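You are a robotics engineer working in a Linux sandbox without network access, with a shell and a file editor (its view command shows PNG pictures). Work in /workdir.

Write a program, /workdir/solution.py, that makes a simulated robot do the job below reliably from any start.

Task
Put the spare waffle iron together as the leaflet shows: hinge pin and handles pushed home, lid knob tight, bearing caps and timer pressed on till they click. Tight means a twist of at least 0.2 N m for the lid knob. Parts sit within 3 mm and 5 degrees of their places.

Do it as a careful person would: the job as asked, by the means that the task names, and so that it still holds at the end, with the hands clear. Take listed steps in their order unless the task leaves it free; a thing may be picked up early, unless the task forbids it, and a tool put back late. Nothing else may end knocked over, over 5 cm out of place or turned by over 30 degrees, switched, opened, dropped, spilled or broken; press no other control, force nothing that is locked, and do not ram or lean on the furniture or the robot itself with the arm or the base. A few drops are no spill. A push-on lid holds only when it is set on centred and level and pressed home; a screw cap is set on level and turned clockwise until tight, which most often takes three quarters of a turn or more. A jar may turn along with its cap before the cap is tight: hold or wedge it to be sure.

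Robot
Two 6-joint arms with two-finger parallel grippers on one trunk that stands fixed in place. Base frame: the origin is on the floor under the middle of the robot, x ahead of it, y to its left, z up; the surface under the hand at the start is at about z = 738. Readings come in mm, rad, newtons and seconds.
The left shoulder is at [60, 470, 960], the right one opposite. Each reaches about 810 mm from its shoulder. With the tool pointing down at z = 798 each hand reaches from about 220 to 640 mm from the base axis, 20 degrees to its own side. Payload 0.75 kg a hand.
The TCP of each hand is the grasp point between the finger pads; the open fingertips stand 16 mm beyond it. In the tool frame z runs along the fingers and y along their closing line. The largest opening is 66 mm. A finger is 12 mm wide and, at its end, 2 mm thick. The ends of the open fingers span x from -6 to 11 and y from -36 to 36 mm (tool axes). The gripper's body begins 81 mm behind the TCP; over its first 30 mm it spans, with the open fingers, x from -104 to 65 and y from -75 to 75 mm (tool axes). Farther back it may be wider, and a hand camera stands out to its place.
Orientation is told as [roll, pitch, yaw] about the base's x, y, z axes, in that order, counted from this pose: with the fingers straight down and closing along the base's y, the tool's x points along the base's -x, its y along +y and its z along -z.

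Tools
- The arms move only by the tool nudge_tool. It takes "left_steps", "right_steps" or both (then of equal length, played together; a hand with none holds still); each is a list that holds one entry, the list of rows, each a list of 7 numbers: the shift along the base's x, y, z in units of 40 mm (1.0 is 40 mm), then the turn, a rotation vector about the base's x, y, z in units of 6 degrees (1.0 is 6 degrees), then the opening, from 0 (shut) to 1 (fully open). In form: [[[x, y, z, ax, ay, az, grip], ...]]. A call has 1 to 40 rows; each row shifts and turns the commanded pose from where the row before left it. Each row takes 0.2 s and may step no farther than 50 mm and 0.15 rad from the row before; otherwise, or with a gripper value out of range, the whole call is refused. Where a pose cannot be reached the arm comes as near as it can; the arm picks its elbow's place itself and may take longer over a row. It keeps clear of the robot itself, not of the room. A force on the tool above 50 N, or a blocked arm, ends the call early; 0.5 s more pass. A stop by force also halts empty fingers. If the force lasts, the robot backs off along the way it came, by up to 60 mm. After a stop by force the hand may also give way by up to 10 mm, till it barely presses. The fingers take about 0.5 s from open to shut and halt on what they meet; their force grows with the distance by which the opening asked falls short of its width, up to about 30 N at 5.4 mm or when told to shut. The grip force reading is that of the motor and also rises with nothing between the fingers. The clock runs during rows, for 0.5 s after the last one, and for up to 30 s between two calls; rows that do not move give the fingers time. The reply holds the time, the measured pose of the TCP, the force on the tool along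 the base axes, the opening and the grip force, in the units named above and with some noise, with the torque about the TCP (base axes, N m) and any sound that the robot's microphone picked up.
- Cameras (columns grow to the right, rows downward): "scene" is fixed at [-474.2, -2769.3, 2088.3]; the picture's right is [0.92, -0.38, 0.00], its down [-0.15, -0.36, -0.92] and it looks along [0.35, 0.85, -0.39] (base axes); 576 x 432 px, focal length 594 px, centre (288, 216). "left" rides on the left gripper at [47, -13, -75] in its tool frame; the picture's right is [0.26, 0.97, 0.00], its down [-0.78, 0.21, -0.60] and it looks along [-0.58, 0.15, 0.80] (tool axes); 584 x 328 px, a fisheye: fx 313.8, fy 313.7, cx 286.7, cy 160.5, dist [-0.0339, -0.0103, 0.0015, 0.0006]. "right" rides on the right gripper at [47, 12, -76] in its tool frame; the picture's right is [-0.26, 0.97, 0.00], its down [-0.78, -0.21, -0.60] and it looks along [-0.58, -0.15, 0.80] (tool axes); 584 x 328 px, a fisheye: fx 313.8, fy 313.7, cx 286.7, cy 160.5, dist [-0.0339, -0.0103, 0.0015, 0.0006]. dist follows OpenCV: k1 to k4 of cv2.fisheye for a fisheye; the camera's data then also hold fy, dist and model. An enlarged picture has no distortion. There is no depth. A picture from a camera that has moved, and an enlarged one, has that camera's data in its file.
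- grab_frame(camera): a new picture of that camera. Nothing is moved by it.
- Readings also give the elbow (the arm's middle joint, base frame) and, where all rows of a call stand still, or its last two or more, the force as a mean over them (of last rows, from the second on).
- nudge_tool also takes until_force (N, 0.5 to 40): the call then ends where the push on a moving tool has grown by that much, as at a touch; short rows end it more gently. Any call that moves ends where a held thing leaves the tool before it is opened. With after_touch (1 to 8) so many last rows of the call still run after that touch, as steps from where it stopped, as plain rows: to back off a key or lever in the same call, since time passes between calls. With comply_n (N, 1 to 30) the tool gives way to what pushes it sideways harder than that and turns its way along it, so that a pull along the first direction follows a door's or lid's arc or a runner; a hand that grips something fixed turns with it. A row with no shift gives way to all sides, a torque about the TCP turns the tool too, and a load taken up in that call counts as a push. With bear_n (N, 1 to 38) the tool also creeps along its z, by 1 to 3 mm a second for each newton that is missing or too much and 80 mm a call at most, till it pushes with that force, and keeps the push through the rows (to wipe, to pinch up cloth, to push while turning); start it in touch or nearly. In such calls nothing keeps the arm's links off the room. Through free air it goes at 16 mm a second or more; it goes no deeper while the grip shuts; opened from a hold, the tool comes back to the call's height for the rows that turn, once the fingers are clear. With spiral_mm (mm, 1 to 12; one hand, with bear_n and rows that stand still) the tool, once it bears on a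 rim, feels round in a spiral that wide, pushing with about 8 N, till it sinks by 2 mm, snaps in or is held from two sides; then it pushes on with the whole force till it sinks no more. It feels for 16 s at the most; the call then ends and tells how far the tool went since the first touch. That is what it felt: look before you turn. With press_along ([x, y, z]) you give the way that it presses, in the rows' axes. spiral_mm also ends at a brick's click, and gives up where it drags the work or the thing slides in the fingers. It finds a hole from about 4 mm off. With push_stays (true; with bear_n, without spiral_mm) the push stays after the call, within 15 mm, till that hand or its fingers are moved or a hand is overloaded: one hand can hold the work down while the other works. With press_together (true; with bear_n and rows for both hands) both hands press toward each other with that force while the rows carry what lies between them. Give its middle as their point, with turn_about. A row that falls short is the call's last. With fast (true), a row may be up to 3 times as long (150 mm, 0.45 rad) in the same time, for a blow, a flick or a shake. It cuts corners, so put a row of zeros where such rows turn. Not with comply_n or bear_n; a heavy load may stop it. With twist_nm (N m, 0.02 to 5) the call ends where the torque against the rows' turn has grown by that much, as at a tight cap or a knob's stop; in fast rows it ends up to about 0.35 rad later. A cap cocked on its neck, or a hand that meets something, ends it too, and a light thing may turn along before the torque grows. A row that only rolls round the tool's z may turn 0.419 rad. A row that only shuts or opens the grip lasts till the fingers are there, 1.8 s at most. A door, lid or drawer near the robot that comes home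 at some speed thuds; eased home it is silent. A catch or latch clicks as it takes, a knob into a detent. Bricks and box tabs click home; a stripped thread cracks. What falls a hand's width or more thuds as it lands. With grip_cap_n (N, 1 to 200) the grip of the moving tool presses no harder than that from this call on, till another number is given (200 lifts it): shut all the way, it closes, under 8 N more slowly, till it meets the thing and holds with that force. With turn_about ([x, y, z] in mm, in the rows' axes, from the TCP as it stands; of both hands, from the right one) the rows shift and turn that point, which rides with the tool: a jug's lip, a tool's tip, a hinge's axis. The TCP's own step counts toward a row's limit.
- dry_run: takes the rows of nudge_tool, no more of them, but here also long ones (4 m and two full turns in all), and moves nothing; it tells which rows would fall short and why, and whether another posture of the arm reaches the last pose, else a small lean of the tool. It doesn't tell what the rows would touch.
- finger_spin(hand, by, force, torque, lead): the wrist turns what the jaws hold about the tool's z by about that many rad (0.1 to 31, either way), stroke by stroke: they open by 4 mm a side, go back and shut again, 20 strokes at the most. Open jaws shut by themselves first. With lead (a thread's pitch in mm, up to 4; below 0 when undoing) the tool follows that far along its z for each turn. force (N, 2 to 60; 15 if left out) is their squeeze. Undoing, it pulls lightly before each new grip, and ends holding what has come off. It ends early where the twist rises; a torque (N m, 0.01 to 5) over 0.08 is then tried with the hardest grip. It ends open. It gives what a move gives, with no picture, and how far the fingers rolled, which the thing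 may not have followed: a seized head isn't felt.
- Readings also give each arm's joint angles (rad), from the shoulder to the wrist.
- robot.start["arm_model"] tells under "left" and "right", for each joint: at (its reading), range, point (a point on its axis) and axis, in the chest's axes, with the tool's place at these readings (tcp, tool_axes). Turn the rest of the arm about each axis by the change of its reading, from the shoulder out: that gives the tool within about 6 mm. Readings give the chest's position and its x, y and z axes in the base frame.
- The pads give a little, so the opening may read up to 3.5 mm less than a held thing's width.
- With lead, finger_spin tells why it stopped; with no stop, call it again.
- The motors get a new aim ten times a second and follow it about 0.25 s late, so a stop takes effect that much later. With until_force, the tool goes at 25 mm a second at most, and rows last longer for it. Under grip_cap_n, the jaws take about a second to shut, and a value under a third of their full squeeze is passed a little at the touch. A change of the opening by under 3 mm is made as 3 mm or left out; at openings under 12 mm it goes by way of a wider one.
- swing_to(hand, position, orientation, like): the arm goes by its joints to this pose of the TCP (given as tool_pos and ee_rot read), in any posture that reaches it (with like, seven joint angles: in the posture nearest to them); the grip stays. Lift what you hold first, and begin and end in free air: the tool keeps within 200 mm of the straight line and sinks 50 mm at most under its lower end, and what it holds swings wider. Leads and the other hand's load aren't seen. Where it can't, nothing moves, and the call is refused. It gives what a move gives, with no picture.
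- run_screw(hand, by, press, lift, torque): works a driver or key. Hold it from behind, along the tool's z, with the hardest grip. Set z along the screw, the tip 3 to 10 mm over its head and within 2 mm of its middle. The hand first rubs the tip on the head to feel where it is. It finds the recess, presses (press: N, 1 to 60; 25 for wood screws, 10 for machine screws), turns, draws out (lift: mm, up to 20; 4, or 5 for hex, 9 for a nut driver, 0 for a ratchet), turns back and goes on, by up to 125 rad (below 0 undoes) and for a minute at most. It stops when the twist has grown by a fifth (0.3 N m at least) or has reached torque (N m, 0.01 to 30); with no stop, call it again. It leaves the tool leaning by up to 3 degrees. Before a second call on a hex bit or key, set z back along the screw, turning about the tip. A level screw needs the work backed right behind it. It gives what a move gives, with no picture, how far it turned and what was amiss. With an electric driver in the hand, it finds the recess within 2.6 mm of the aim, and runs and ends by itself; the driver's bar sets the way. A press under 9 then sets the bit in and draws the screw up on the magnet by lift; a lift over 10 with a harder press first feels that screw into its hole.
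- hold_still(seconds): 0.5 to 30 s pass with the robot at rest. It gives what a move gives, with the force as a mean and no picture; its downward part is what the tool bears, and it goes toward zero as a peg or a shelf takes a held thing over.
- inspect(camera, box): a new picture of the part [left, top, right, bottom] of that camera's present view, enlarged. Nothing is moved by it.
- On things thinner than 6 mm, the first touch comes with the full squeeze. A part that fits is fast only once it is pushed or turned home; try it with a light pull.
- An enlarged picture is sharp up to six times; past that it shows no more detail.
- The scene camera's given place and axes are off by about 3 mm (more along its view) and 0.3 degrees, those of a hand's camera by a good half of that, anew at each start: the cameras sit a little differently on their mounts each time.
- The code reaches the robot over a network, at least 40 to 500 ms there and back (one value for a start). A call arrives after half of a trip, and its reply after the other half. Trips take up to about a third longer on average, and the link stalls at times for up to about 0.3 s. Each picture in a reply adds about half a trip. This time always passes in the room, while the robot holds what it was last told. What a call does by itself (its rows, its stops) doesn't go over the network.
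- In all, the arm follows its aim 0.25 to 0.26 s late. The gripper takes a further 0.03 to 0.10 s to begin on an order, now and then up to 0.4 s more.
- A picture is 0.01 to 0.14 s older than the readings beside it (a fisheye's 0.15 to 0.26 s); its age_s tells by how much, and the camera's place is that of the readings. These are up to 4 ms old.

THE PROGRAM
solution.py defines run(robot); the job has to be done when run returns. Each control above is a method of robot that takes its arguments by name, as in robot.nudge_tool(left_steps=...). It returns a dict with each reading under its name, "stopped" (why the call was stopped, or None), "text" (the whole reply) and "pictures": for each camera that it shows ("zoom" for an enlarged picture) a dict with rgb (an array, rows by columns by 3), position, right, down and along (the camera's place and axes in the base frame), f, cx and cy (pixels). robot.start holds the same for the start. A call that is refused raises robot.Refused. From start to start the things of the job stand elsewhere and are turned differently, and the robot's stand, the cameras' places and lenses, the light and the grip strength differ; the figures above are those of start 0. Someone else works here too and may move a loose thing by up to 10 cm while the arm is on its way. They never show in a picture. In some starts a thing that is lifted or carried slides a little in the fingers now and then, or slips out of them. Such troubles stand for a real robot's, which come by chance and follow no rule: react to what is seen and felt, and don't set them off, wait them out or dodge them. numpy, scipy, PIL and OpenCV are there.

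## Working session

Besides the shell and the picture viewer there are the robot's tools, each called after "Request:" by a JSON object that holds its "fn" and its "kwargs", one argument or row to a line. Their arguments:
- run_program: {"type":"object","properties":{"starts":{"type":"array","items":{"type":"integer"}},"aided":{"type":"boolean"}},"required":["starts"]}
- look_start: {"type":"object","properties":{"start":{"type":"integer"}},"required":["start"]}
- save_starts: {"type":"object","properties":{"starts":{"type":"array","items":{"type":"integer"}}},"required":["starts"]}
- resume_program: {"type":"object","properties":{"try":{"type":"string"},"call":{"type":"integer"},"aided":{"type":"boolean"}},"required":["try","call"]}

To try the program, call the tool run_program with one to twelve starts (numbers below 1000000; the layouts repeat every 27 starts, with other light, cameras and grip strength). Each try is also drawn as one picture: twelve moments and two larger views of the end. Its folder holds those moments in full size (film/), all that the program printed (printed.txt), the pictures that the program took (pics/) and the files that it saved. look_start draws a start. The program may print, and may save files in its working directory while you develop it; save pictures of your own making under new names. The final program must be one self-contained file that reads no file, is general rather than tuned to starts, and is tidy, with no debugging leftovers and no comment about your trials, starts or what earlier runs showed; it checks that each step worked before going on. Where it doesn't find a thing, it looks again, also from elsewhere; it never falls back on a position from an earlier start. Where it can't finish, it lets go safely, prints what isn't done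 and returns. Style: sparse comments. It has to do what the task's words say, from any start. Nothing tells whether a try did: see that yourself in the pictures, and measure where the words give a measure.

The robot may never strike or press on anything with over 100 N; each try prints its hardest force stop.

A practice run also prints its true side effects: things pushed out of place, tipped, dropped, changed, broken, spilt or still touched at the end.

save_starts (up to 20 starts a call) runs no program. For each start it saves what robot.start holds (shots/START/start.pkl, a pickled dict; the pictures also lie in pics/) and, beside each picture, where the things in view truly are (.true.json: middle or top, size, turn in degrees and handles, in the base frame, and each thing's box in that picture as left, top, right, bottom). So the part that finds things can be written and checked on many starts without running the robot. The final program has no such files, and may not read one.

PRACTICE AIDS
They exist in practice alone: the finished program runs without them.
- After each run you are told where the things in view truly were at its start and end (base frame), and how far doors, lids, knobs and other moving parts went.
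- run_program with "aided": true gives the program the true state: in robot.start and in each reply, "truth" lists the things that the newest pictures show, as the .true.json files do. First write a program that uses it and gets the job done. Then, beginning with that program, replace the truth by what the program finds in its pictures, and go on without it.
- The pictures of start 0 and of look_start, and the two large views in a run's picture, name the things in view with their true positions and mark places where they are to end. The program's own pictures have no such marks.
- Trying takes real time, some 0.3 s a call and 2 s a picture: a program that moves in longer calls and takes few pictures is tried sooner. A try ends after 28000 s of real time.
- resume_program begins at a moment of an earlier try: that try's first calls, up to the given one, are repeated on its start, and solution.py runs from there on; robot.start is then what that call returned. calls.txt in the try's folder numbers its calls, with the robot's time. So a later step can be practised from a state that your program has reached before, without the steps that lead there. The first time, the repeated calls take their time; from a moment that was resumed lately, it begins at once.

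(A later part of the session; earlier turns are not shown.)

View /workdir/tmp/a.png

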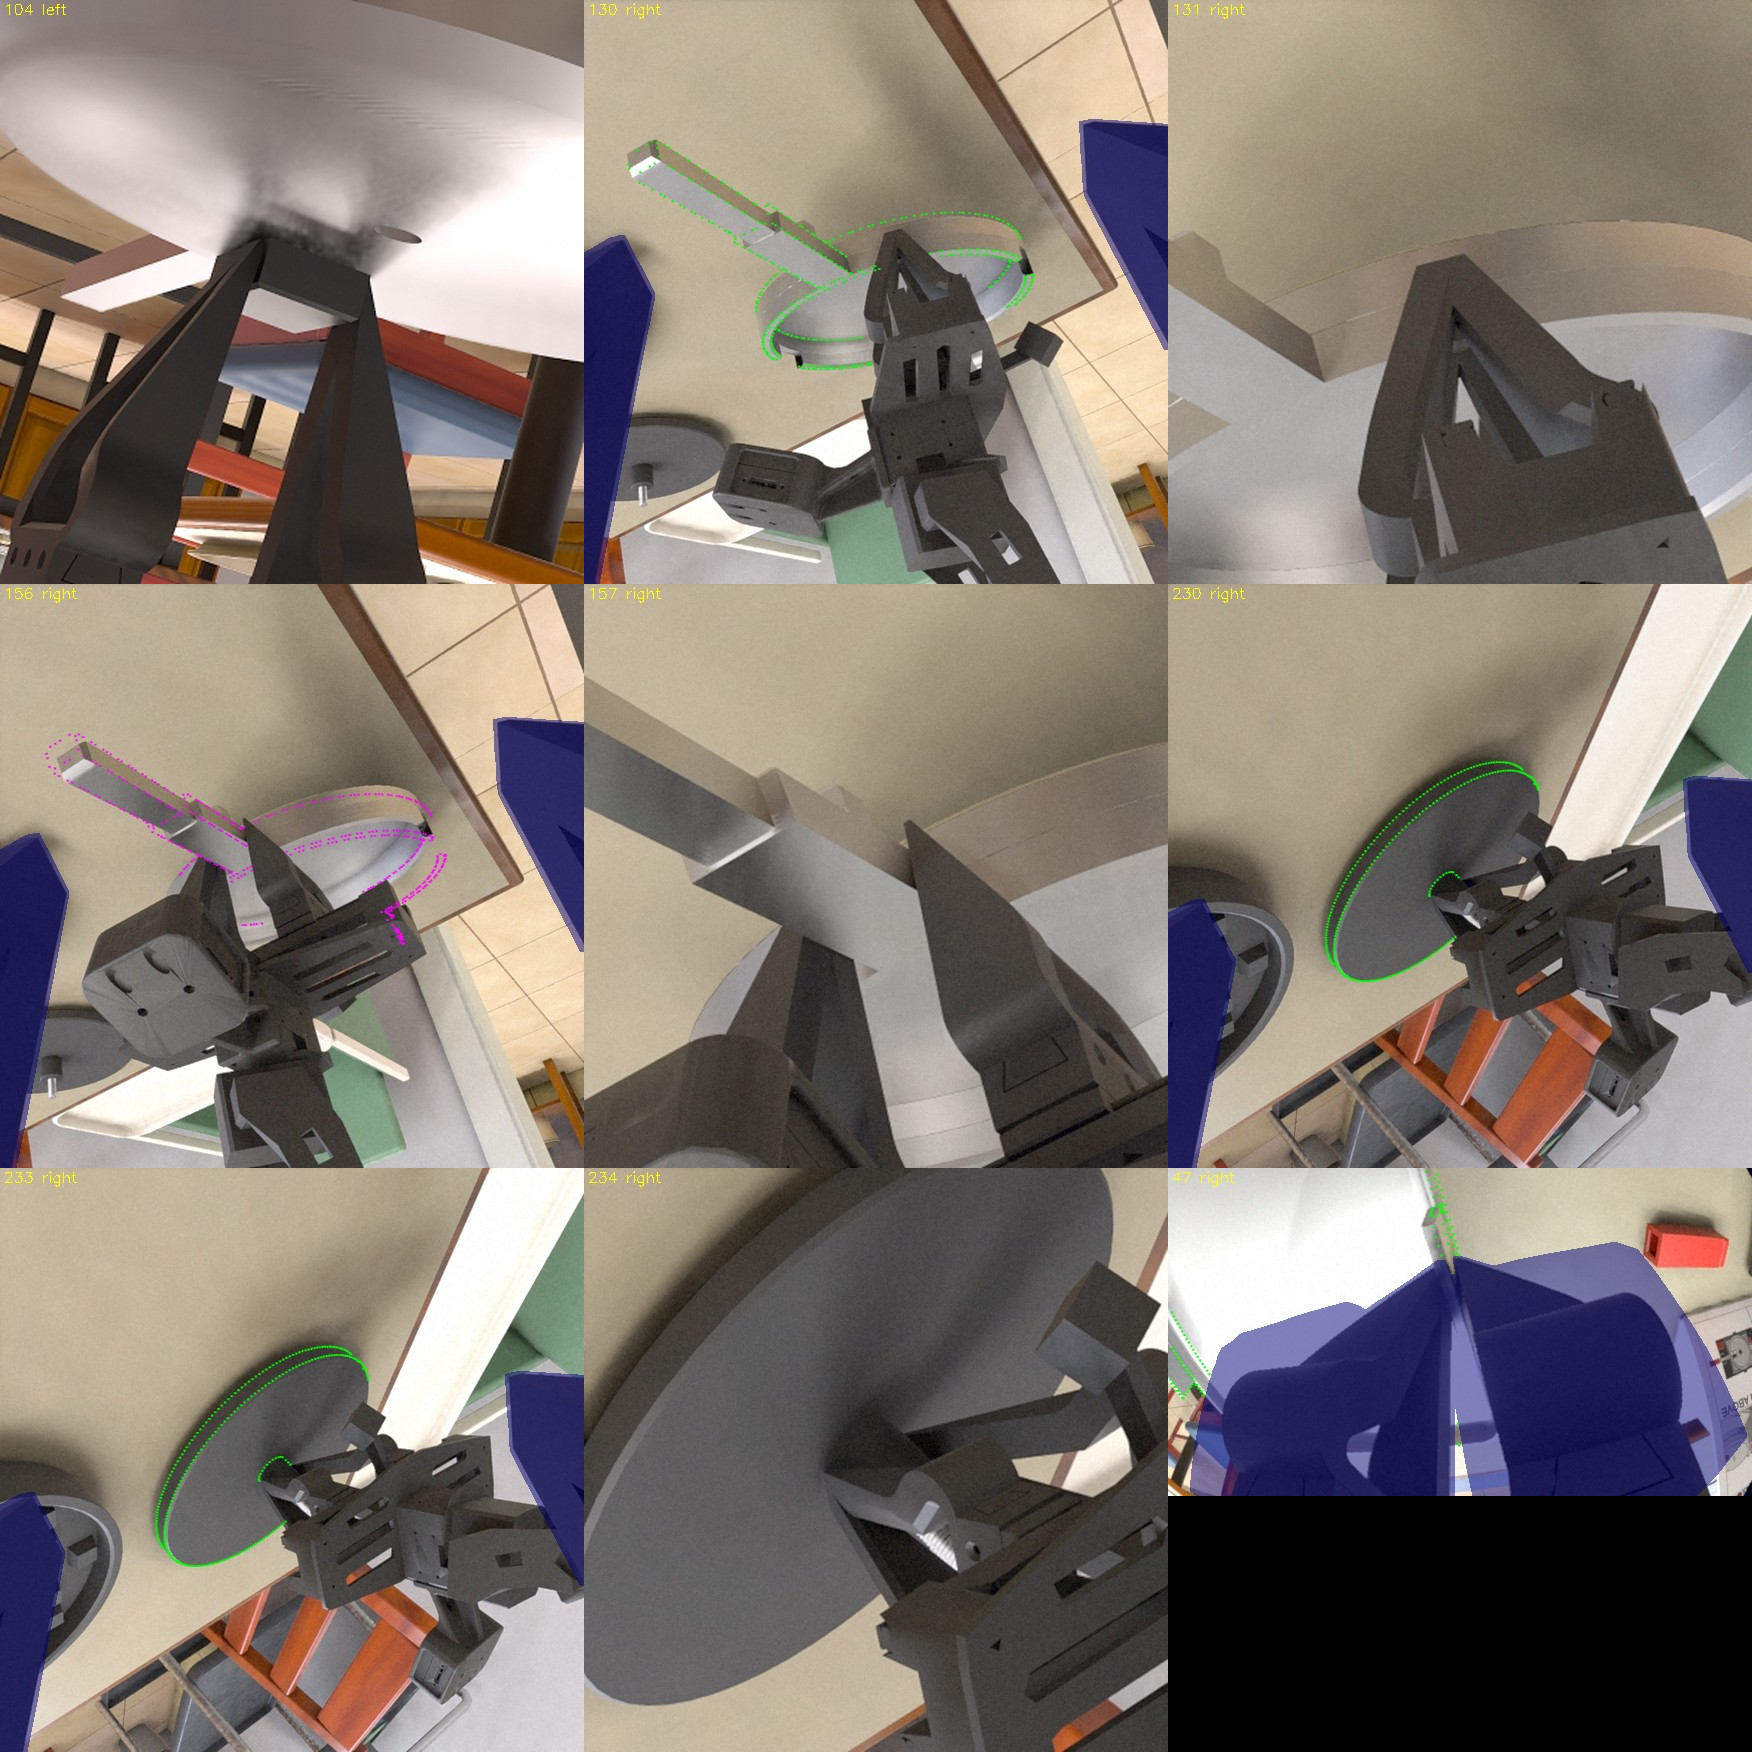

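```bash
cd /workdir && wc -l src/*.py && cat src/a_core.py src/b_shape.py
```

```text
  214 src/a_core.py
  182 src/b_shape.py
  113 src/c_edge.py
  166 src/d_parts.py
   50 src/dev_log.py
   82 src/dev_min.py
  162 src/e_belief.py
  197 src/f_arm.py
  140 src/g_find.py
  248 src/h_world.py
   21 src/i_hands.py
 1575 total
import cv2
import numpy as np
from scipy.spatial import ConvexHull, cKDTree
from scipy.spatial.transform import Rotation

DEG = np.pi / 180
EX, EY, EZ = np.eye(3)
SIDE = {"left": 1.0, "right": -1.0}
DOWN = np.diag([-1.0, 1.0, -1.0])
UPPER, UPPER_LEAN, FORE, HAND = 305.94, 0.1974, 300.0, 199.8
Q_LOW = np.array([-3.054, -1.815, 0.035, -3.054, -1.832, -3.054])
Q_HIGH = np.array([3.054, 1.221, 3.106, 3.054, 2.199, 3.054])


def vec(*a):
    return np.array(a, float)


def unit(v):
    v = np.asarray(v, float)
    return v / max(np.linalg.norm(v), 1e-12)


def wrap(a, period=2 * np.pi):
    return (a + period / 2) % period - period / 2


def rot(v):
    return cv2.Rodrigues(np.asarray(v, float).reshape(3, 1))[0]


def rotvec(R):
    return Rotation.from_matrix(R).as_rotvec()


def rx(a):
    c, s = np.cos(a), np.sin(a)
    return np.array([[1, 0, 0], [0, c, -s], [0, s, c]])


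def ry(a):
    c, s = np.cos(a), np.sin(a)
    return np.array([[c, 0, s], [0, 1, 0], [-s, 0, c]])


def rz(a):
    c, s = np.cos(a), np.sin(a)
    return np.array([[c, -s, 0], [s, c, 0], [0, 0, 1]])


def pose(p=(0, 0, 0), R=None):
    T = np.eye(4)
    T[:3, 3] = p
    if R is not None:
        T[:3, :3] = R
    return T


def flat(x, y, z, yaw=0.0):
    return pose((x, y, z), rz(yaw))


def inv(T):
    return pose(-T[:3, :3].T @ T[:3, 3], T[:3, :3].T)


def apply(T, P):
    return np.asarray(P, float) @ T[:3, :3].T + T[:3, 3]


def shifted(T, d):
    return pose(T[:3, 3] + d, T[:3, :3])


def yaw_of(T):
    return np.arctan2(T[1, 0] - T[0, 1], T[0, 0] + T[1, 1])


def gap(A, B):
    return np.linalg.norm(A[:3, 3] - B[:3, 3]), np.linalg.norm(rotvec(A[:3, :3] @ B[:3, :3].T))


def blend(A, B, t):
    turn = rotvec(B[:3, :3] @ A[:3, :3].T)
    return pose(A[:3, 3] + t * (B[:3, 3] - A[:3, 3]), rot(t * turn) @ A[:3, :3])


def skew(w):
    return np.array([[0, -w[2], w[1]], [w[2], 0, -w[0]], [-w[1], w[0], 0]])


def screw(x):
    """The pose that a twist (shift, turn) leads to."""
    K = skew(x[3:])
    return pose((np.eye(3) + K / 2 + K @ K / 6) @ x[:3], rot(x[3:]))


def unscrew(T):
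    w = rotvec(T[:3, :3])
    K = skew(w)
    return np.r_[np.linalg.solve(np.eye(3) + K / 2 + K @ K / 6, T[:3, 3]), w]


def adjoint(T):
    R = T[:3, :3]
    return np.block([[R, skew(T[:3, 3]) @ R], [np.zeros((3, 3)), R]])


def spread(x, y, z, roll, pitch, yaw):
    """A covariance from deviations in mm and degrees."""
    return np.diag(vec(x, y, z, roll * DEG, pitch * DEG, yaw * DEG) ** 2)


def shoulder(hand):
    return vec(60, 470 * SIDE[hand], 960)


def arm_points(hand, q):
    """Elbow, wrist and tool pose for six joint angles."""
    s = SIDE[hand]
    base = rz(-s * q[0])
    elbow = shoulder(hand) + base @ ry(q[1] + UPPER_LEAN)[:, 2] * UPPER
    R = base @ ry(q[1] + q[2])
    wrist = elbow + R[:, 2] * FORE
    R = R @ rz(-s * q[3]) @ ry(q[4]) @ rz(-s * q[5])
    return elbow, wrist, pose(wrist + R[:, 2] * HAND, R)


def forward(hand, q):
    return arm_points(hand, q)[2]


def arm_axes(hand, q):
    """Each joint's axis and a point on it, and the tool pose."""
    s = SIDE[hand]
    elbow, wrist, T = arm_points(hand, q)
    across = rz(-s * q[0])[:, 1]
    fore = (wrist - elbow) / FORE
    axes = np.array([-s * EZ, across, across, -s * fore, rot(-s * q[3] * fore) @ across, -s * T[:3, 2]])
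    return axes, np.array([shoulder(hand), shoulder(hand), elbow, wrist, wrist, wrist]), T


def torques(hand, q, force, at=(0, 0, 0)):
    """Joint torques (N m) from a force on a point of the tool."""
    axes, points, T = arm_axes(hand, q)
    return np.cross(axes, apply(T, at) - points) @ force / 1000


def weight_torques(hand, q):
    axes, points, T = arm_axes(hand, q)
    centres = np.array([(points[1] + points[2]) / 2, (points[2] + points[3]) / 2, apply(T, (0, 0, -120))])
    lever = np.cross(axes[:, None], centres[None] - points[:, None])[..., 2]
    return -(lever * (np.arange(6)[:, None] <= [1, 2, 5])) @ vec(8, 8, 9) / 1000


def joints_for(hand, T, margin=0.0):
    """Joint angles with the elbow up and the wrist bent down, or None."""
    s = SIDE[hand]
    w = T[:3, 3] - HAND * T[:3, 2] - shoulder(hand)
    d = np.linalg.norm(w)
    if not 120 < d < UPPER + FORE - 0.5:
        return None
    yaw = np.arctan2(w[1], w[0])
    aim = np.arctan2(np.hypot(w[0], w[1]), w[2])
    upper = aim - np.arccos((UPPER ** 2 + d * d - FORE ** 2) / (2 * UPPER * d))
    fore = aim + np.arccos((FORE ** 2 + d * d - UPPER ** 2) / (2 * FORE * d))
    M = (rz(yaw) @ ry(fore)).T @ T[:3, :3]
    q = vec(-s * yaw, upper - UPPER_LEAN, fore - upper + UPPER_LEAN, -s * np.arctan2(M[1, 2], M[0, 2]),
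            np.arccos(np.clip(M[2, 2], -1, 1)), -s * np.arctan2(M[2, 1], -M[2, 0]))
    if np.any(q < Q_LOW + margin) or np.any(q > Q_HIGH - margin):
        return None
    return q


class Camera:
    def __init__(self, pic):
        self.rgb = pic.get("rgb")
        R = np.array([pic["right"], pic["down"], pic["along"]], float).T
        u, _, v = np.linalg.svd(R)
        self.T = pose(pic["position"], u @ v)
        self.f = vec(pic["f"], pic.get("fy", pic["f"]))
        self.c = vec(pic["cx"], pic["cy"])
        self.dist = np.array(pic["dist"], float) if pic.get("model") == "fisheye" else None

    def _bend(self, th):
        t = th * th
        k = self.dist
        return th * (1 + t * (k[0] + t * (k[1] + t * (k[2] + t * k[3]))))

    def pixels(self, P):
        """Pixels of points given in the camera's own axes."""
        if self.dist is None:
            return P[..., :2] / np.maximum(P[..., 2:], 1e-3) * self.f + self.c
        r = np.maximum(np.hypot(P[..., 0], P[..., 1]), 1e-9)
        scale = self._bend(np.minimum(np.arctan2(r, P[..., 2]), 1.5)) / r
        return P[..., :2] * scale[..., None] * self.f + self.c

    def project(self, P):
        return self.pixels(apply(inv(self.T), P))

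    def rays(self, uv):
        m = (np.asarray(uv, float) - self.c) / self.f
        if self.dist is not None:
            r = np.maximum(np.linalg.norm(m, axis=-1), 1e-9)
            th = r.copy()
            for _ in range(6):
                th = th + (r - self._bend(th))
            m = m * (np.tan(np.minimum(th, 1.5)) / r)[..., None]
        d = np.concatenate([m, np.ones(m.shape[:-1] + (1,))], -1) @ self.T[:3, :3].T
        return d / np.linalg.norm(d, axis=-1, keepdims=True)

    def on_level(self, uv, z):
        d = self.rays(uv)
        return self.T[:3, 3] + d * ((z - self.T[2, 3]) / d[..., 2])[..., None]


# ---------------------------------------------------------------- shapes

CREASE, SOFT, INNER = 0, 1, 2
AXES = {"z": np.eye(3), "x": np.array([EY, EZ, EX]).T, "y": np.array([EZ, EX, EY]).T}


class Convex:
    """Half spaces n.p <= d, cut by a cylinder (centre, axis, radius) if one is given."""

    def __init__(self, n, d, tube=None):
        self.n, self.d, self.tube = np.array(n, float), np.array(d, float), tube

    def span(self, P, V, grow):
        den = V @ self.n.T
        den[np.abs(den) < 1e-9] = 1e-9
        t = (self.d + grow - P @ self.n.T) / den
        near = np.where(den < 0, t, -1e9).max(1)
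        far = np.where(den > 0, t, 1e9).min(1)
        if self.tube:
            centre, axis, radius = self.tube
            p = P - centre
            p = p - np.outer(p @ axis, axis)
            v = V - np.outer(V @ axis, axis)
            a, b = (v * v).sum(1) + 1e-12, (p * v).sum(1)
            disc = b * b - a * ((p * p).sum(1) - (radius + grow) ** 2)
            root = np.sqrt(np.maximum(disc, 0))
            near = np.where(disc > 0, np.maximum(near, (-b - root) / a), 1e9)
            far = np.minimum(far, (-b + root) / a)
        return near, far


def cuboid(x, y, z):
    return Convex(np.vstack([-np.eye(3), np.eye(3)]), [-x[0], -y[0], -z[0], x[1], y[1], z[1]])


def drum(radius, ends, centre=(0, 0), axis="z"):
    M = AXES[axis]
    return Convex([-M[:, 2], M[:, 2]], [-ends[0], ends[1]], (M @ vec(*centre, 0), M[:, 2], radius))


def hull(points):
    planes = np.unique(ConvexHull(points).equations.round(4), axis=0)
    return Convex(planes[:, :3], -planes[:, 3])


def pm(a, middle=0.0):
    return middle - a, middle + a


class Shape:
    """Sampled edges of a part, and the solids that hide them."""

    def __init__(self, step):
        self.step, self.rows, self.solids = step, [], []

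    def add(self, P, D, A, B, kind, r, weight):
        n = len(P)
        self.rows.append(np.hstack([np.broadcast_to(np.asarray(v, float), (n, 3)) for v in (P, D, A, B)]
                                   + [np.tile([kind, r, weight], (n, 1))]))

    def count(self, length):
        return max(2, int(length / self.step))

    def line(self, p, q, a, b, kind=CREASE, r=0.0, weight=1.0):
        p, q, a, b = vec(*p), vec(*q), unit(a), unit(b)
        n = self.count(np.linalg.norm(q - p))
        P = p + np.outer((np.arange(n) + 1) / (n + 1), q - p) - r * (a + b) / (1 + a @ b)
        self.add(P, unit(q - p), a, b, kind, r, weight)

    def ring(self, radius, level, a, b, kind=CREASE, r=0.0, centre=(0, 0), axis="z", keep=None, weight=1.0):
        """A circular edge; a and b are the (radial, axial) normals of its two faces."""
        a, b, M = unit(a), unit(b), AXES[axis]
        n = max(20, self.count(2 * np.pi * radius))
        t = np.arange(n) * 2 * np.pi / n
        out = np.stack([np.cos(t), np.sin(t), 0 * t], 1)
        inset = r * (a + b) / (1 + a @ b)
        P = (out * (radius - inset[0]) + vec(*centre, level - inset[1])) @ M.T
        D, A, B = np.cross(EZ, out) @ M.T, (out * a[0] + EZ * a[1]) @ M.T, (out * b[0] + EZ * b[1]) @ M.T
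        k = np.ones(n, bool) if keep is None else keep(out @ M.T)
        self.add(P[k], D[k], A[k], B[k], kind, r, weight)

    def rod(self, radius, ends, centre=(0, 0), axis="z", solid=True):
        M = AXES[axis]
        n = self.count(ends[1] - ends[0])
        P = np.array([M @ vec(*centre, h) for h in np.linspace(*ends, n + 2)[1:-1]])
        sides = [M[:, 0], M[:, 1], -M[:, 0], -M[:, 1]]
        for i in range(4):
            self.add(P, M[:, 2], sides[i], sides[i - 1], SOFT, radius, 1.0)
        if solid:
            self.solid(drum(radius, ends, centre, axis))

    def prism(self, outline, ends, axis="z", r=0.0, caps=(CREASE, CREASE), sides=True, skip=(), weight=1.0):
        """Edges of an extruded outline; anticlockwise for a body, clockwise for a hole."""
        M, outline = AXES[axis], np.array(outline, float)
        along = np.roll(outline, -1, 0) - outline
        normals = [M @ unit((d[1], -d[0], 0)) for d in along]
        for i, p in enumerate(outline):
            if i not in skip:
                for level, sign, kind in zip(ends, (-1, 1), caps):
                    if kind is not None:
                        face = M[:, 2] * (-sign if kind == INNER else sign)
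                        self.line(M @ vec(*p, level), M @ vec(*(p + along[i]), level), normals[i], face, kind,
                                  r if kind != INNER else 0, weight)
            if sides and i not in skip and (i - 1) % len(outline) not in skip:
                convex = along[i - 1][0] * along[i][1] - along[i - 1][1] * along[i][0] > 0
                self.line(M @ vec(*p, ends[0]), M @ vec(*p, ends[1]), normals[i - 1], normals[i],
                          CREASE if convex else INNER, r if convex else 0, weight)

    def box(self, x, y, z, solid=True, **how):
        self.prism(rectangle(x, y), z, **how)
        if solid:
            self.solid(cuboid(x, y, z), r=how.get("r", 0.0))

    def patch(self, x, y, z, weight=1.0):
        corners = rectangle(x, y)
        for i in range(4):
            self.line((*corners[i - 1], z), (*corners[i], z), EZ, EZ, INNER, weight=weight)

    def solid(self, body, hole=None, r=0.0):
        self.solids.append((body, hole, 0.25 + 0.45 * r))

    def done(self):
        E = np.vstack(self.rows)
        self.P, self.D, self.A, self.B = E[:, 0:3], E[:, 3:6], E[:, 6:9], E[:, 9:12]
        self.kind, self.r, self.weight = E[:, 12:].T
        self.middle = (self.P.min(0) + self.P.max(0)) / 2
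        self.size = np.linalg.norm(self.P - self.middle, axis=1).max()
        return self

    def skin(self, step):
        """Points all over the surface."""
        found = [self.P]
        for M in AXES.values():
            low, high = (self.P @ M).min(0) - 3, (self.P @ M).max(0) + 3
            u, v = np.meshgrid(np.arange(low[0], high[0], step), np.arange(low[1], high[1], step))
            P = np.stack([u.ravel(), v.ravel(), np.zeros(u.size)], 1) @ M.T
            V = np.tile(M[:, 2], (len(P), 1))
            for body, hole, _ in self.solids:
                near, far = body.span(P, V, 0)
                first, last = (far, far) if hole is None else hole.span(P, V, 0)
                first, last = np.where(first < last, [first, last], far)
                for a, b in ((near, np.minimum(first, far)), (np.maximum(last, near), far)):
                    found += [(P + t[:, None] * V)[a < b - 0.01] for t in (a, b)]
        return thinned(np.vstack(found), step)

    def facing(self, eye):
        """Places of the edge samples as seen from eye, which of them face it, and which are outline."""
        v = eye - self.P
        v /= np.linalg.norm(v, axis=1, keepdims=True)
        a, b = (self.A * v).sum(1), (self.B * v).sum(1)
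        outline = (a > 0) != (b > 0)
        n = np.where(outline[:, None], self.A * np.abs(b)[:, None] + self.B * np.abs(a)[:, None], self.A + self.B)
        X = self.P + n * (self.r / np.maximum(np.linalg.norm(n, axis=1), 1e-9))[:, None]
        seen = np.where(self.kind == CREASE, (a > 0) | (b > 0),
                        np.where(self.kind == SOFT, outline, (a > 0.05) & (b > 0.05)))
        return X, seen, outline

    def hides(self, X, eye, grow=None):
        V = eye - X
        length = np.linalg.norm(V, axis=1)
        V = V / length[:, None]
        hidden = np.zeros(len(X), bool)
        for body, hole, slack in self.solids:
            g = -slack if grow is None else grow
            near, far = body.span(X, V, g)
            near, far = np.maximum(near, 0), np.minimum(far, length)
            hit = near < far
            if hole is not None and hit.any():
                first, last = hole.span(X, V, -g)
                hit &= (near < first) | (far > last)
            hidden |= hit
        return hidden


def thinned(P, step):
    return P[np.unique(np.round(P / step), axis=0, return_index=True)[1]]


def rectangle(x, y):
    return [(x[0], y[0]), (x[1], y[0]), (x[1], y[1]), (x[0], y[1])]
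```

```bash
cd /workdir && cat src/c_edge.py src/d_parts.py
```

```text
# ---------------------------------------------------------------- edges in pictures

BINS = 8


class View:
    """A picture made ready for the search for edges."""

    def __init__(self, pic):
        self.cam = Camera(pic)
        self.rgb = self.cam.rgb
        self.size = vec(*self.rgb.shape[1::-1])
        self.img = cv2.GaussianBlur(((self.rgb.astype(np.float32) + 6) / 256) ** 0.8 * 256, (0, 0), 0.8)
        self.free = np.ones(self.rgb.shape[:2], bool)
        grey = self.img.mean(2)
        grain = np.abs(cv2.Laplacian(grey, -1))[self.rgb.max(2) < 250]
        self.floor = max(0.5, 0.9 * float(np.median(grain))) if grain.size else 0.5
        self.maps = {}

    def inside(self, uv):
        ok = ((uv > 2) & (uv < self.size - 3)).all(-1)
        at = np.where(ok[..., None], uv + 0.5, 0).astype(int)
        return ok & self.free[at[..., 1], at[..., 0]]

    def edge_maps(self, spread):
        """For each direction, how near a sharp edge of that direction lies, less the clutter there."""
        if not self.maps:
            soft = cv2.GaussianBlur(self.img, (0, 0), 0.7)
            gx, gy = cv2.Sobel(soft, -1, 1, 0) / 8, cv2.Sobel(soft, -1, 0, 1) / 8
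            xx, yy, xy = (gx * gx).sum(2), (gy * gy).sum(2), (gx * gy).sum(2)
            angle = 0.5 * np.arctan2(2 * xy, xx - yy)
            g = np.sqrt(xx + yy)
            v, u = np.indices(g.shape, np.float32)
            du, dv = np.cos(angle), np.sin(angle)
            beside = {k: cv2.remap(g, u + k * du, v + k * dv, cv2.INTER_LINEAR) for k in (-4, -1, 1, 4)}
            sharp = g - 0.5 * (beside[-4] + beside[4])
            ridge = (g >= beside[-1]) & (g > beside[1]) & (sharp > self.floor) & (sharp > 0.3 * g) & self.free
            self.ridges = [ridge & (np.abs(wrap(angle - k * np.pi / BINS, np.pi)) < 0.3) for k in range(BINS)]
        if spread not in self.maps:
            near = []
            for ridge in self.ridges:
                ridge = ridge.astype(np.float32)
                lines = (ridge > 0) & (cv2.boxFilter(ridge, -1, (7, 7), normalize=False) > 3.5)
                d = cv2.distanceTransform((~lines).astype(np.uint8), cv2.DIST_L2, 3)
                near.append(np.exp(-0.5 * (np.minimum(d, 99) / spread) ** 2))
            near = np.array(near)
            self.maps[spread] = (near - 0.6 * np.roll(near, BINS // 2, 0)) * self.free
        return self.maps[spread]

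    def profiles(self, uv, normal, reach):
        """Offsets and strengths of the sharp edges across each sample."""
        k = np.arange(-reach - 5, reach + 6, dtype=np.float32)
        along = np.stack([normal[:, 1], -normal[:, 0]], 1)
        line = uv[:, None] + k[None, :, None] * normal[:, None]
        cut = 0
        for d in (-2.2, -0.75, 0.75, 2.2):
            m = (line + d * along[:, None]).astype(np.float32)
            cut = cut + cv2.remap(self.img, m[..., 0], m[..., 1], cv2.INTER_LINEAR,
                                  borderMode=cv2.BORDER_REPLICATE) / 4
        g = np.linalg.norm(cut[:, 2:] - cut[:, :-2], axis=2) / 2
        low, mid, high = g[:, 3:-5], g[:, 4:-4], g[:, 5:-3]
        sharp = mid - 0.5 * (np.minimum(g[:, :-8], g[:, 1:-7]) + np.minimum(g[:, 8:], g[:, 7:-1]))
        peak = (mid >= high) & (mid > low) & (sharp > self.floor) & (sharp > 0.3 * mid) & self.inside(line[:, 5:-5])
        offset = k[5:-5] + 0.5 * (low - high) / np.minimum(low - 2 * mid + high, -1e-6)
        return offset, np.where(peak, np.minimum(sharp / (6 * self.floor), 1.0), 0.0)


class Trace:
    """The edge samples of one shape that a view shows; C is the shape's pose in the camera."""

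    def __init__(self, view, shape, C, others=(), most=400):
        self.view = view
        eye = inv(C)[:3, 3]
        X, seen, outline = shape.facing(eye)
        P = apply(C, X)
        seen &= (P[:, 2] > 15) & view.inside(view.cam.pixels(P))
        index = np.flatnonzero(seen)
        index = index[~shape.hides(X[index], eye)]
        for other, O in others:
            back = inv(O)
            index = index[~other.hides(apply(back, P[index]), back[:3, 3], 0.3)]
        if len(index) > most:
            index = index[np.linspace(0, len(index) - 1, most).astype(int)]
        uv = view.cam.pixels(P[index])
        t = view.cam.pixels(apply(C, X[index] + 0.1 * shape.D[index])) - uv
        length = np.linalg.norm(t, axis=1) + 1e-9
        self.index, self.X, self.uv, self.outline = index, X[index], uv, outline[index]
        self.normal = np.stack([-t[:, 1], t[:, 0]], 1) / length[:, None]
        self.weight = shape.weight[index] * np.minimum(length * 10 * shape.step / 4, 1.0)
        self.bin = np.round(np.arctan2(self.normal[:, 1], self.normal[:, 0]) / np.pi * BINS).astype(int) % BINS

    def search(self, reach):
        self.offset, self.strength = self.view.profiles(self.uv, self.normal, reach)

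    def moved(self, C):
        return ((self.view.cam.pixels(apply(C, self.X)) - self.uv) * self.normal).sum(1)

    def slopes(self, C):
        """Change of each sample's offset with a shift and a turn of the shape in its own axes."""
        P = apply(C, self.X)
        uv = self.view.cam.pixels(P)
        g = np.stack([((self.view.cam.pixels(P + 0.01 * e) - uv) * self.normal).sum(1) for e in np.eye(3)], 1)
        g = 100 * g @ C[:3, :3]
        return np.hstack([g, np.cross(self.X, g)])

    def pull(self, C, blur):
        """Distance of each sample to the edge that it most likely belongs to, and the trust in that."""
        d = self.offset - self.moved(C)[:, None]
        w = self.strength * np.exp(-0.5 * (d / blur) ** 2)
        total = w.sum(1)
        return (w * d).sum(1) / (total + 1e-9), total / (total + 0.12)


# ---------------------------------------------------------------- the parts, in mm from the middle of their foot

BOTH = (-1, 1)


def frame_shape(s):
    s.box(pm(170), pm(105), (2, 17), r=3)
    s.prism(rectangle(pm(105.5), pm(95.5)), (17, 20), caps=(INNER, CREASE), sides=False)
    s.prism(rectangle(pm(101.5), pm(91.5))[::-1], (17, 20), caps=(INNER, CREASE), sides=False)
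    s.solid(cuboid(pm(105.5), pm(95.5), (17, 20)), cuboid(pm(101.5), pm(91.5), (0, 50)))
    for x in (-150, 150):
        s.box(pm(15, x), pm(28), (17, 104), r=0.8, caps=(INNER, CREASE), solid=False)
        s.solid(cuboid(pm(15, x), pm(28), (17, 104)), cuboid(pm(8.2, x), pm(12.2), (90, 120)), r=1)
        s.prism(rectangle(pm(7, x), pm(11))[::-1], (90, 102.8), caps=(None, CREASE), sides=False)
        s.prism(rectangle(pm(8.2, x), pm(12.2))[::-1], (90, 104), caps=(None, CREASE), sides=False)
    s.patch(pm(22, 140), pm(20, -71.7), 17.3)
    s.ring(4, 19, (1, 0), (0, 1), centre=(-140, -72))


def pan_shape(s):
    for k in BOTH:
        for a, b, out in (((k * 100, -80), (k * 100, 80), k * EX), ((-90, k * 90), (90, k * 90), k * EY)):
            c, d = a - 2 * out[:2], b - 2 * out[:2]
            s.line((*a, 16.3), (*b, 16.3), out, EZ)
            s.line((*c, 16.3), (*d, 16.3), -out, EZ)
            s.line((*a, 0), (*b, 0), out, -EZ, r=3)
            s.line((*c, 2), (*d, 2), -out, EZ, INNER)
        s.box(pm(22), pm(1.5, k * 88.5), (17, 32))
    s.solid(cuboid(pm(100), pm(90), (0, 16.3)), cuboid(pm(98), pm(88), (2, 50)), r=2)


def block_shape(s):
    half = [(19, 12), (19, 38.5), (17.5, 40), (12.9, 40), (11.4, 38.5), (11.4, 28)]
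    s.prism(half + [(-y, z) for y, z in half[::-1]], pm(12), "x")
    s.box(pm(6.5), pm(10.5), (0, 12), caps=(CREASE, None))
    s.solid(cuboid(pm(12), pm(19), (12, 28)))
    for k in BOTH:
        s.solid(hull([(x, k * y, z) for x in pm(12) for y, z in half]))


def knuckle(s, y, z, keep):
    s.rod(9, y, (z, -116), "y")
    for end, k in zip(y, BOTH):
        s.ring(9, end, (1, 0), (0, k), centre=(z, -116), axis="y", keep=keep)
        s.ring(4.6, end, (-1, 0), (0, k), centre=(z, -116), axis="y")


def housing_shape(s):
    for radius, k in ((95, 1), (89.5, -1)):
        s.ring(radius, 26, (k, 0), (0, 1), keep=lambda P: np.abs(P[:, 0]) > 0.19)
    s.ring(95, 0, (1, 0), (0, -1), r=2)
    s.ring(88, 4, (-1, 0), (0, 1), INNER)
    s.rod(95, (3, 26), solid=False)
    s.solid(drum(95, (0, 26)), drum(89.5, (4, 99)), r=2)
    s.box((-168, -94), pm(11), (15.4, 26), skip=(1,))
    s.box((94, 180), pm(11), (15.4, 26), skip=(3,))
    s.box((180, 250), pm(7.3), (16, 26), skip=(3,))
    for k in BOTH:
        for j in BOTH:
            s.line((j * 15.7, k * 88.5, 26), (j * 15.7, k * 93.5, 26), (-j, 0, 0), EZ)
        knuckle(s, pm(5, k * 21), 40, lambda P: P[:, 2] > -0.6)
        s.box((-120, -93), pm(5, k * 21), (14, 24), skip=(1,))


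def cap_shape(s):
    s.box(pm(15.5), pm(24.5), (30, 36), r=1.5)
    for k in BOTH:
        s.box(pm(15.5), pm(6, k * 18.5), (0, 30), caps=(CREASE, None), solid=False, skip=(1 - k,))
        s.solid(cuboid(pm(15.5), pm(6, k * 18.5), (0, 30)), cuboid(pm(12.5), pm(19.5), (-5, 50)))
        for j in BOTH:
            s.line((j * 15.5, k * 12.5, 1), (j * 15.5, k * 12.5, 30), (j, 0, 0), (0, -k, 0))
            s.line((j * 12.5, k * 12.5, 1), (j * 12.5, k * 12.5, 30), (-j, 0, 0), (0, -k, 0))


def handle_shape(s):
    s.prism(rectangle(pm(12), (0, 20)), (-37, 31), "x")
    s.solid(cuboid((-37, 31), pm(12), (0, 20)), cuboid((-50, 20), pm(8), pm(6.1, 10)))
    s.box((31, 37), pm(12), (0, 20), r=1.5)
    s.prism(rectangle(pm(8), pm(6.1, 10))[::-1], (-35.4, 20), "x", caps=(CREASE, None), sides=False)


def eared_shape(s):
    s.ring(87, 25, (1, 0), (0, 1), keep=lambda P: np.abs(P[:, 0]) > 0.16)
    s.ring(81.1, 25, (-1, 0), (0, 1))
    s.ring(87, 0, (1, 0), (0, -1), r=1)
    s.rod(87, (2, 25), solid=False)
    s.solid(drum(87, (0, 25)), drum(81.1, (10, 99)), r=1)
    for k in BOTH:
        s.box(pm(14), pm(14, k * 101), (13.2, 25), skip=(1 - k,))
    for i in range(-3, 4):
        for j in range(-3, 4):
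            if i * i + j * j <= 9:
                s.box(pm(6.15, i * 23), pm(6.15, j * 23), (10, 18), caps=(None, CREASE), sides=False)


def bossed_shape(s):
    s.ring(87, 14, (1, 0), (0, 1), r=1)
    s.ring(87, 5.3, (1, 0), (0, -1), r=1)
    s.rod(87, (6.3, 13), solid=False)
    s.solid(drum(87, (5.3, 14)), r=1.5)
    for radius, foot, top in ((11, 14, 36.7), (3.8, 36.7, 57)):
        s.rod(radius, (foot, top))
        s.ring(radius, top, (1, 0), (0, 1), r=0.6)
        s.ring(radius, foot, (1, 0), (0, 1), INNER)


def lid_shape(s):
    s.ring(95, 0, (1, 0), (0, -1))
    s.rod(95, (0, 24.7))
    s.ring(95, 24.7, (1, 0), (1, 1))
    s.ring(84, 34.4, (1, 1), (0.1, 1))
    s.solid(drum(84, (0, 34.4)))
    s.ring(4.5, 35, (-1, 0), (0, 1))
    s.box((40.5, 75), pm(11.3), (35, 46), caps=(None, CREASE))
    s.box((96, 250), pm(7.1), (17, 27), skip=(3,))
    knuckle(s, pm(15), 14, lambda P: P[:, 0] < 0.5)
    s.box((-108, -94), pm(15), (12, 22), skip=(1,))


def pin_shape(s):
    s.box(pm(10), (-45, -15), (0, 20), r=2)
    s.rod(3.8, (-15, 45), (10, 0), "y")
    s.ring(3.8, 45, (1, 0), (0, 1), centre=(10, 0), axis="y", r=0.5)


def knob_shape(s):
    s.rod(15, (6.2, 18.6))
    s.ring(15, 18.6, (1, 0), (1, 1))
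    s.ring(13.3, 21, (1, 1), (0, 1))
    s.ring(15, 6.2, (1, 0), (1, -1))
    s.solid(drum(13.3, (6, 21)))


def timer_shape(s):
    s.box(pm(24), pm(18), (10, 19.5), r=2)
    s.box(pm(24), pm(18), (0, 10), caps=(CREASE, None))
    s.patch(pm(19), (-1.4, 14.4), 19.7)
    s.ring(4.5, 20.5, (1, 0), (0, 1), centre=(0, -9.4))


class Kind:
    """turns: how many ways round it looks the same (0: any); centre: of its weight; weight: about, in N."""

    def __init__(self, name, draw, step, turns, centre, weight):
        self.name, self.turns, self.centre, self.weight = name, turns, vec(*centre), weight
        self.shape = Shape(step)
        draw(self.shape)
        self.shape.done()
        self.skin = self.shape.skin(3.0)
        self.coarse = thinned(self.skin, 9.0)


FRAME = Kind("frame", frame_shape, 2.5, 1, (0, 0, 20), 12)
PAN = Kind("drip pan", pan_shape, 3, 2, (0, 0, 4), 1.2)
BLOCK = Kind("bearing block", block_shape, 1.5, 2, (0, 0, 21), 0.2)
HOUSING = Kind("housing", housing_shape, 2.5, 1, (8, 0, 12), 2.5)
CAP = Kind("bearing cap", cap_shape, 1.5, 2, (0, 0, 22), 0.2)
HANDLE = Kind("handle", handle_shape, 1.5, 1, (2, 0, 10), 0.2)
EARED = Kind("eared grid", eared_shape, 3, 2, (0, 0, 10), 2.0)
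BOSSED = Kind("bossed grid", bossed_shape, 2.5, 0, (0, 0, 10), 2.0)
LID = Kind("lid", lid_shape, 2.5, 1, (12, 0, 22), 2.0)
PIN = Kind("hinge pin", pin_shape, 1.5, 1, (0, -18, 10), 0.3)
KNOB = Kind("lid knob", knob_shape, 1.5, 0, (0, 0, 12), 0.1)
TIMER = Kind("timer", timer_shape, 1.5, 1, (0, 0, 12), 0.2)
```

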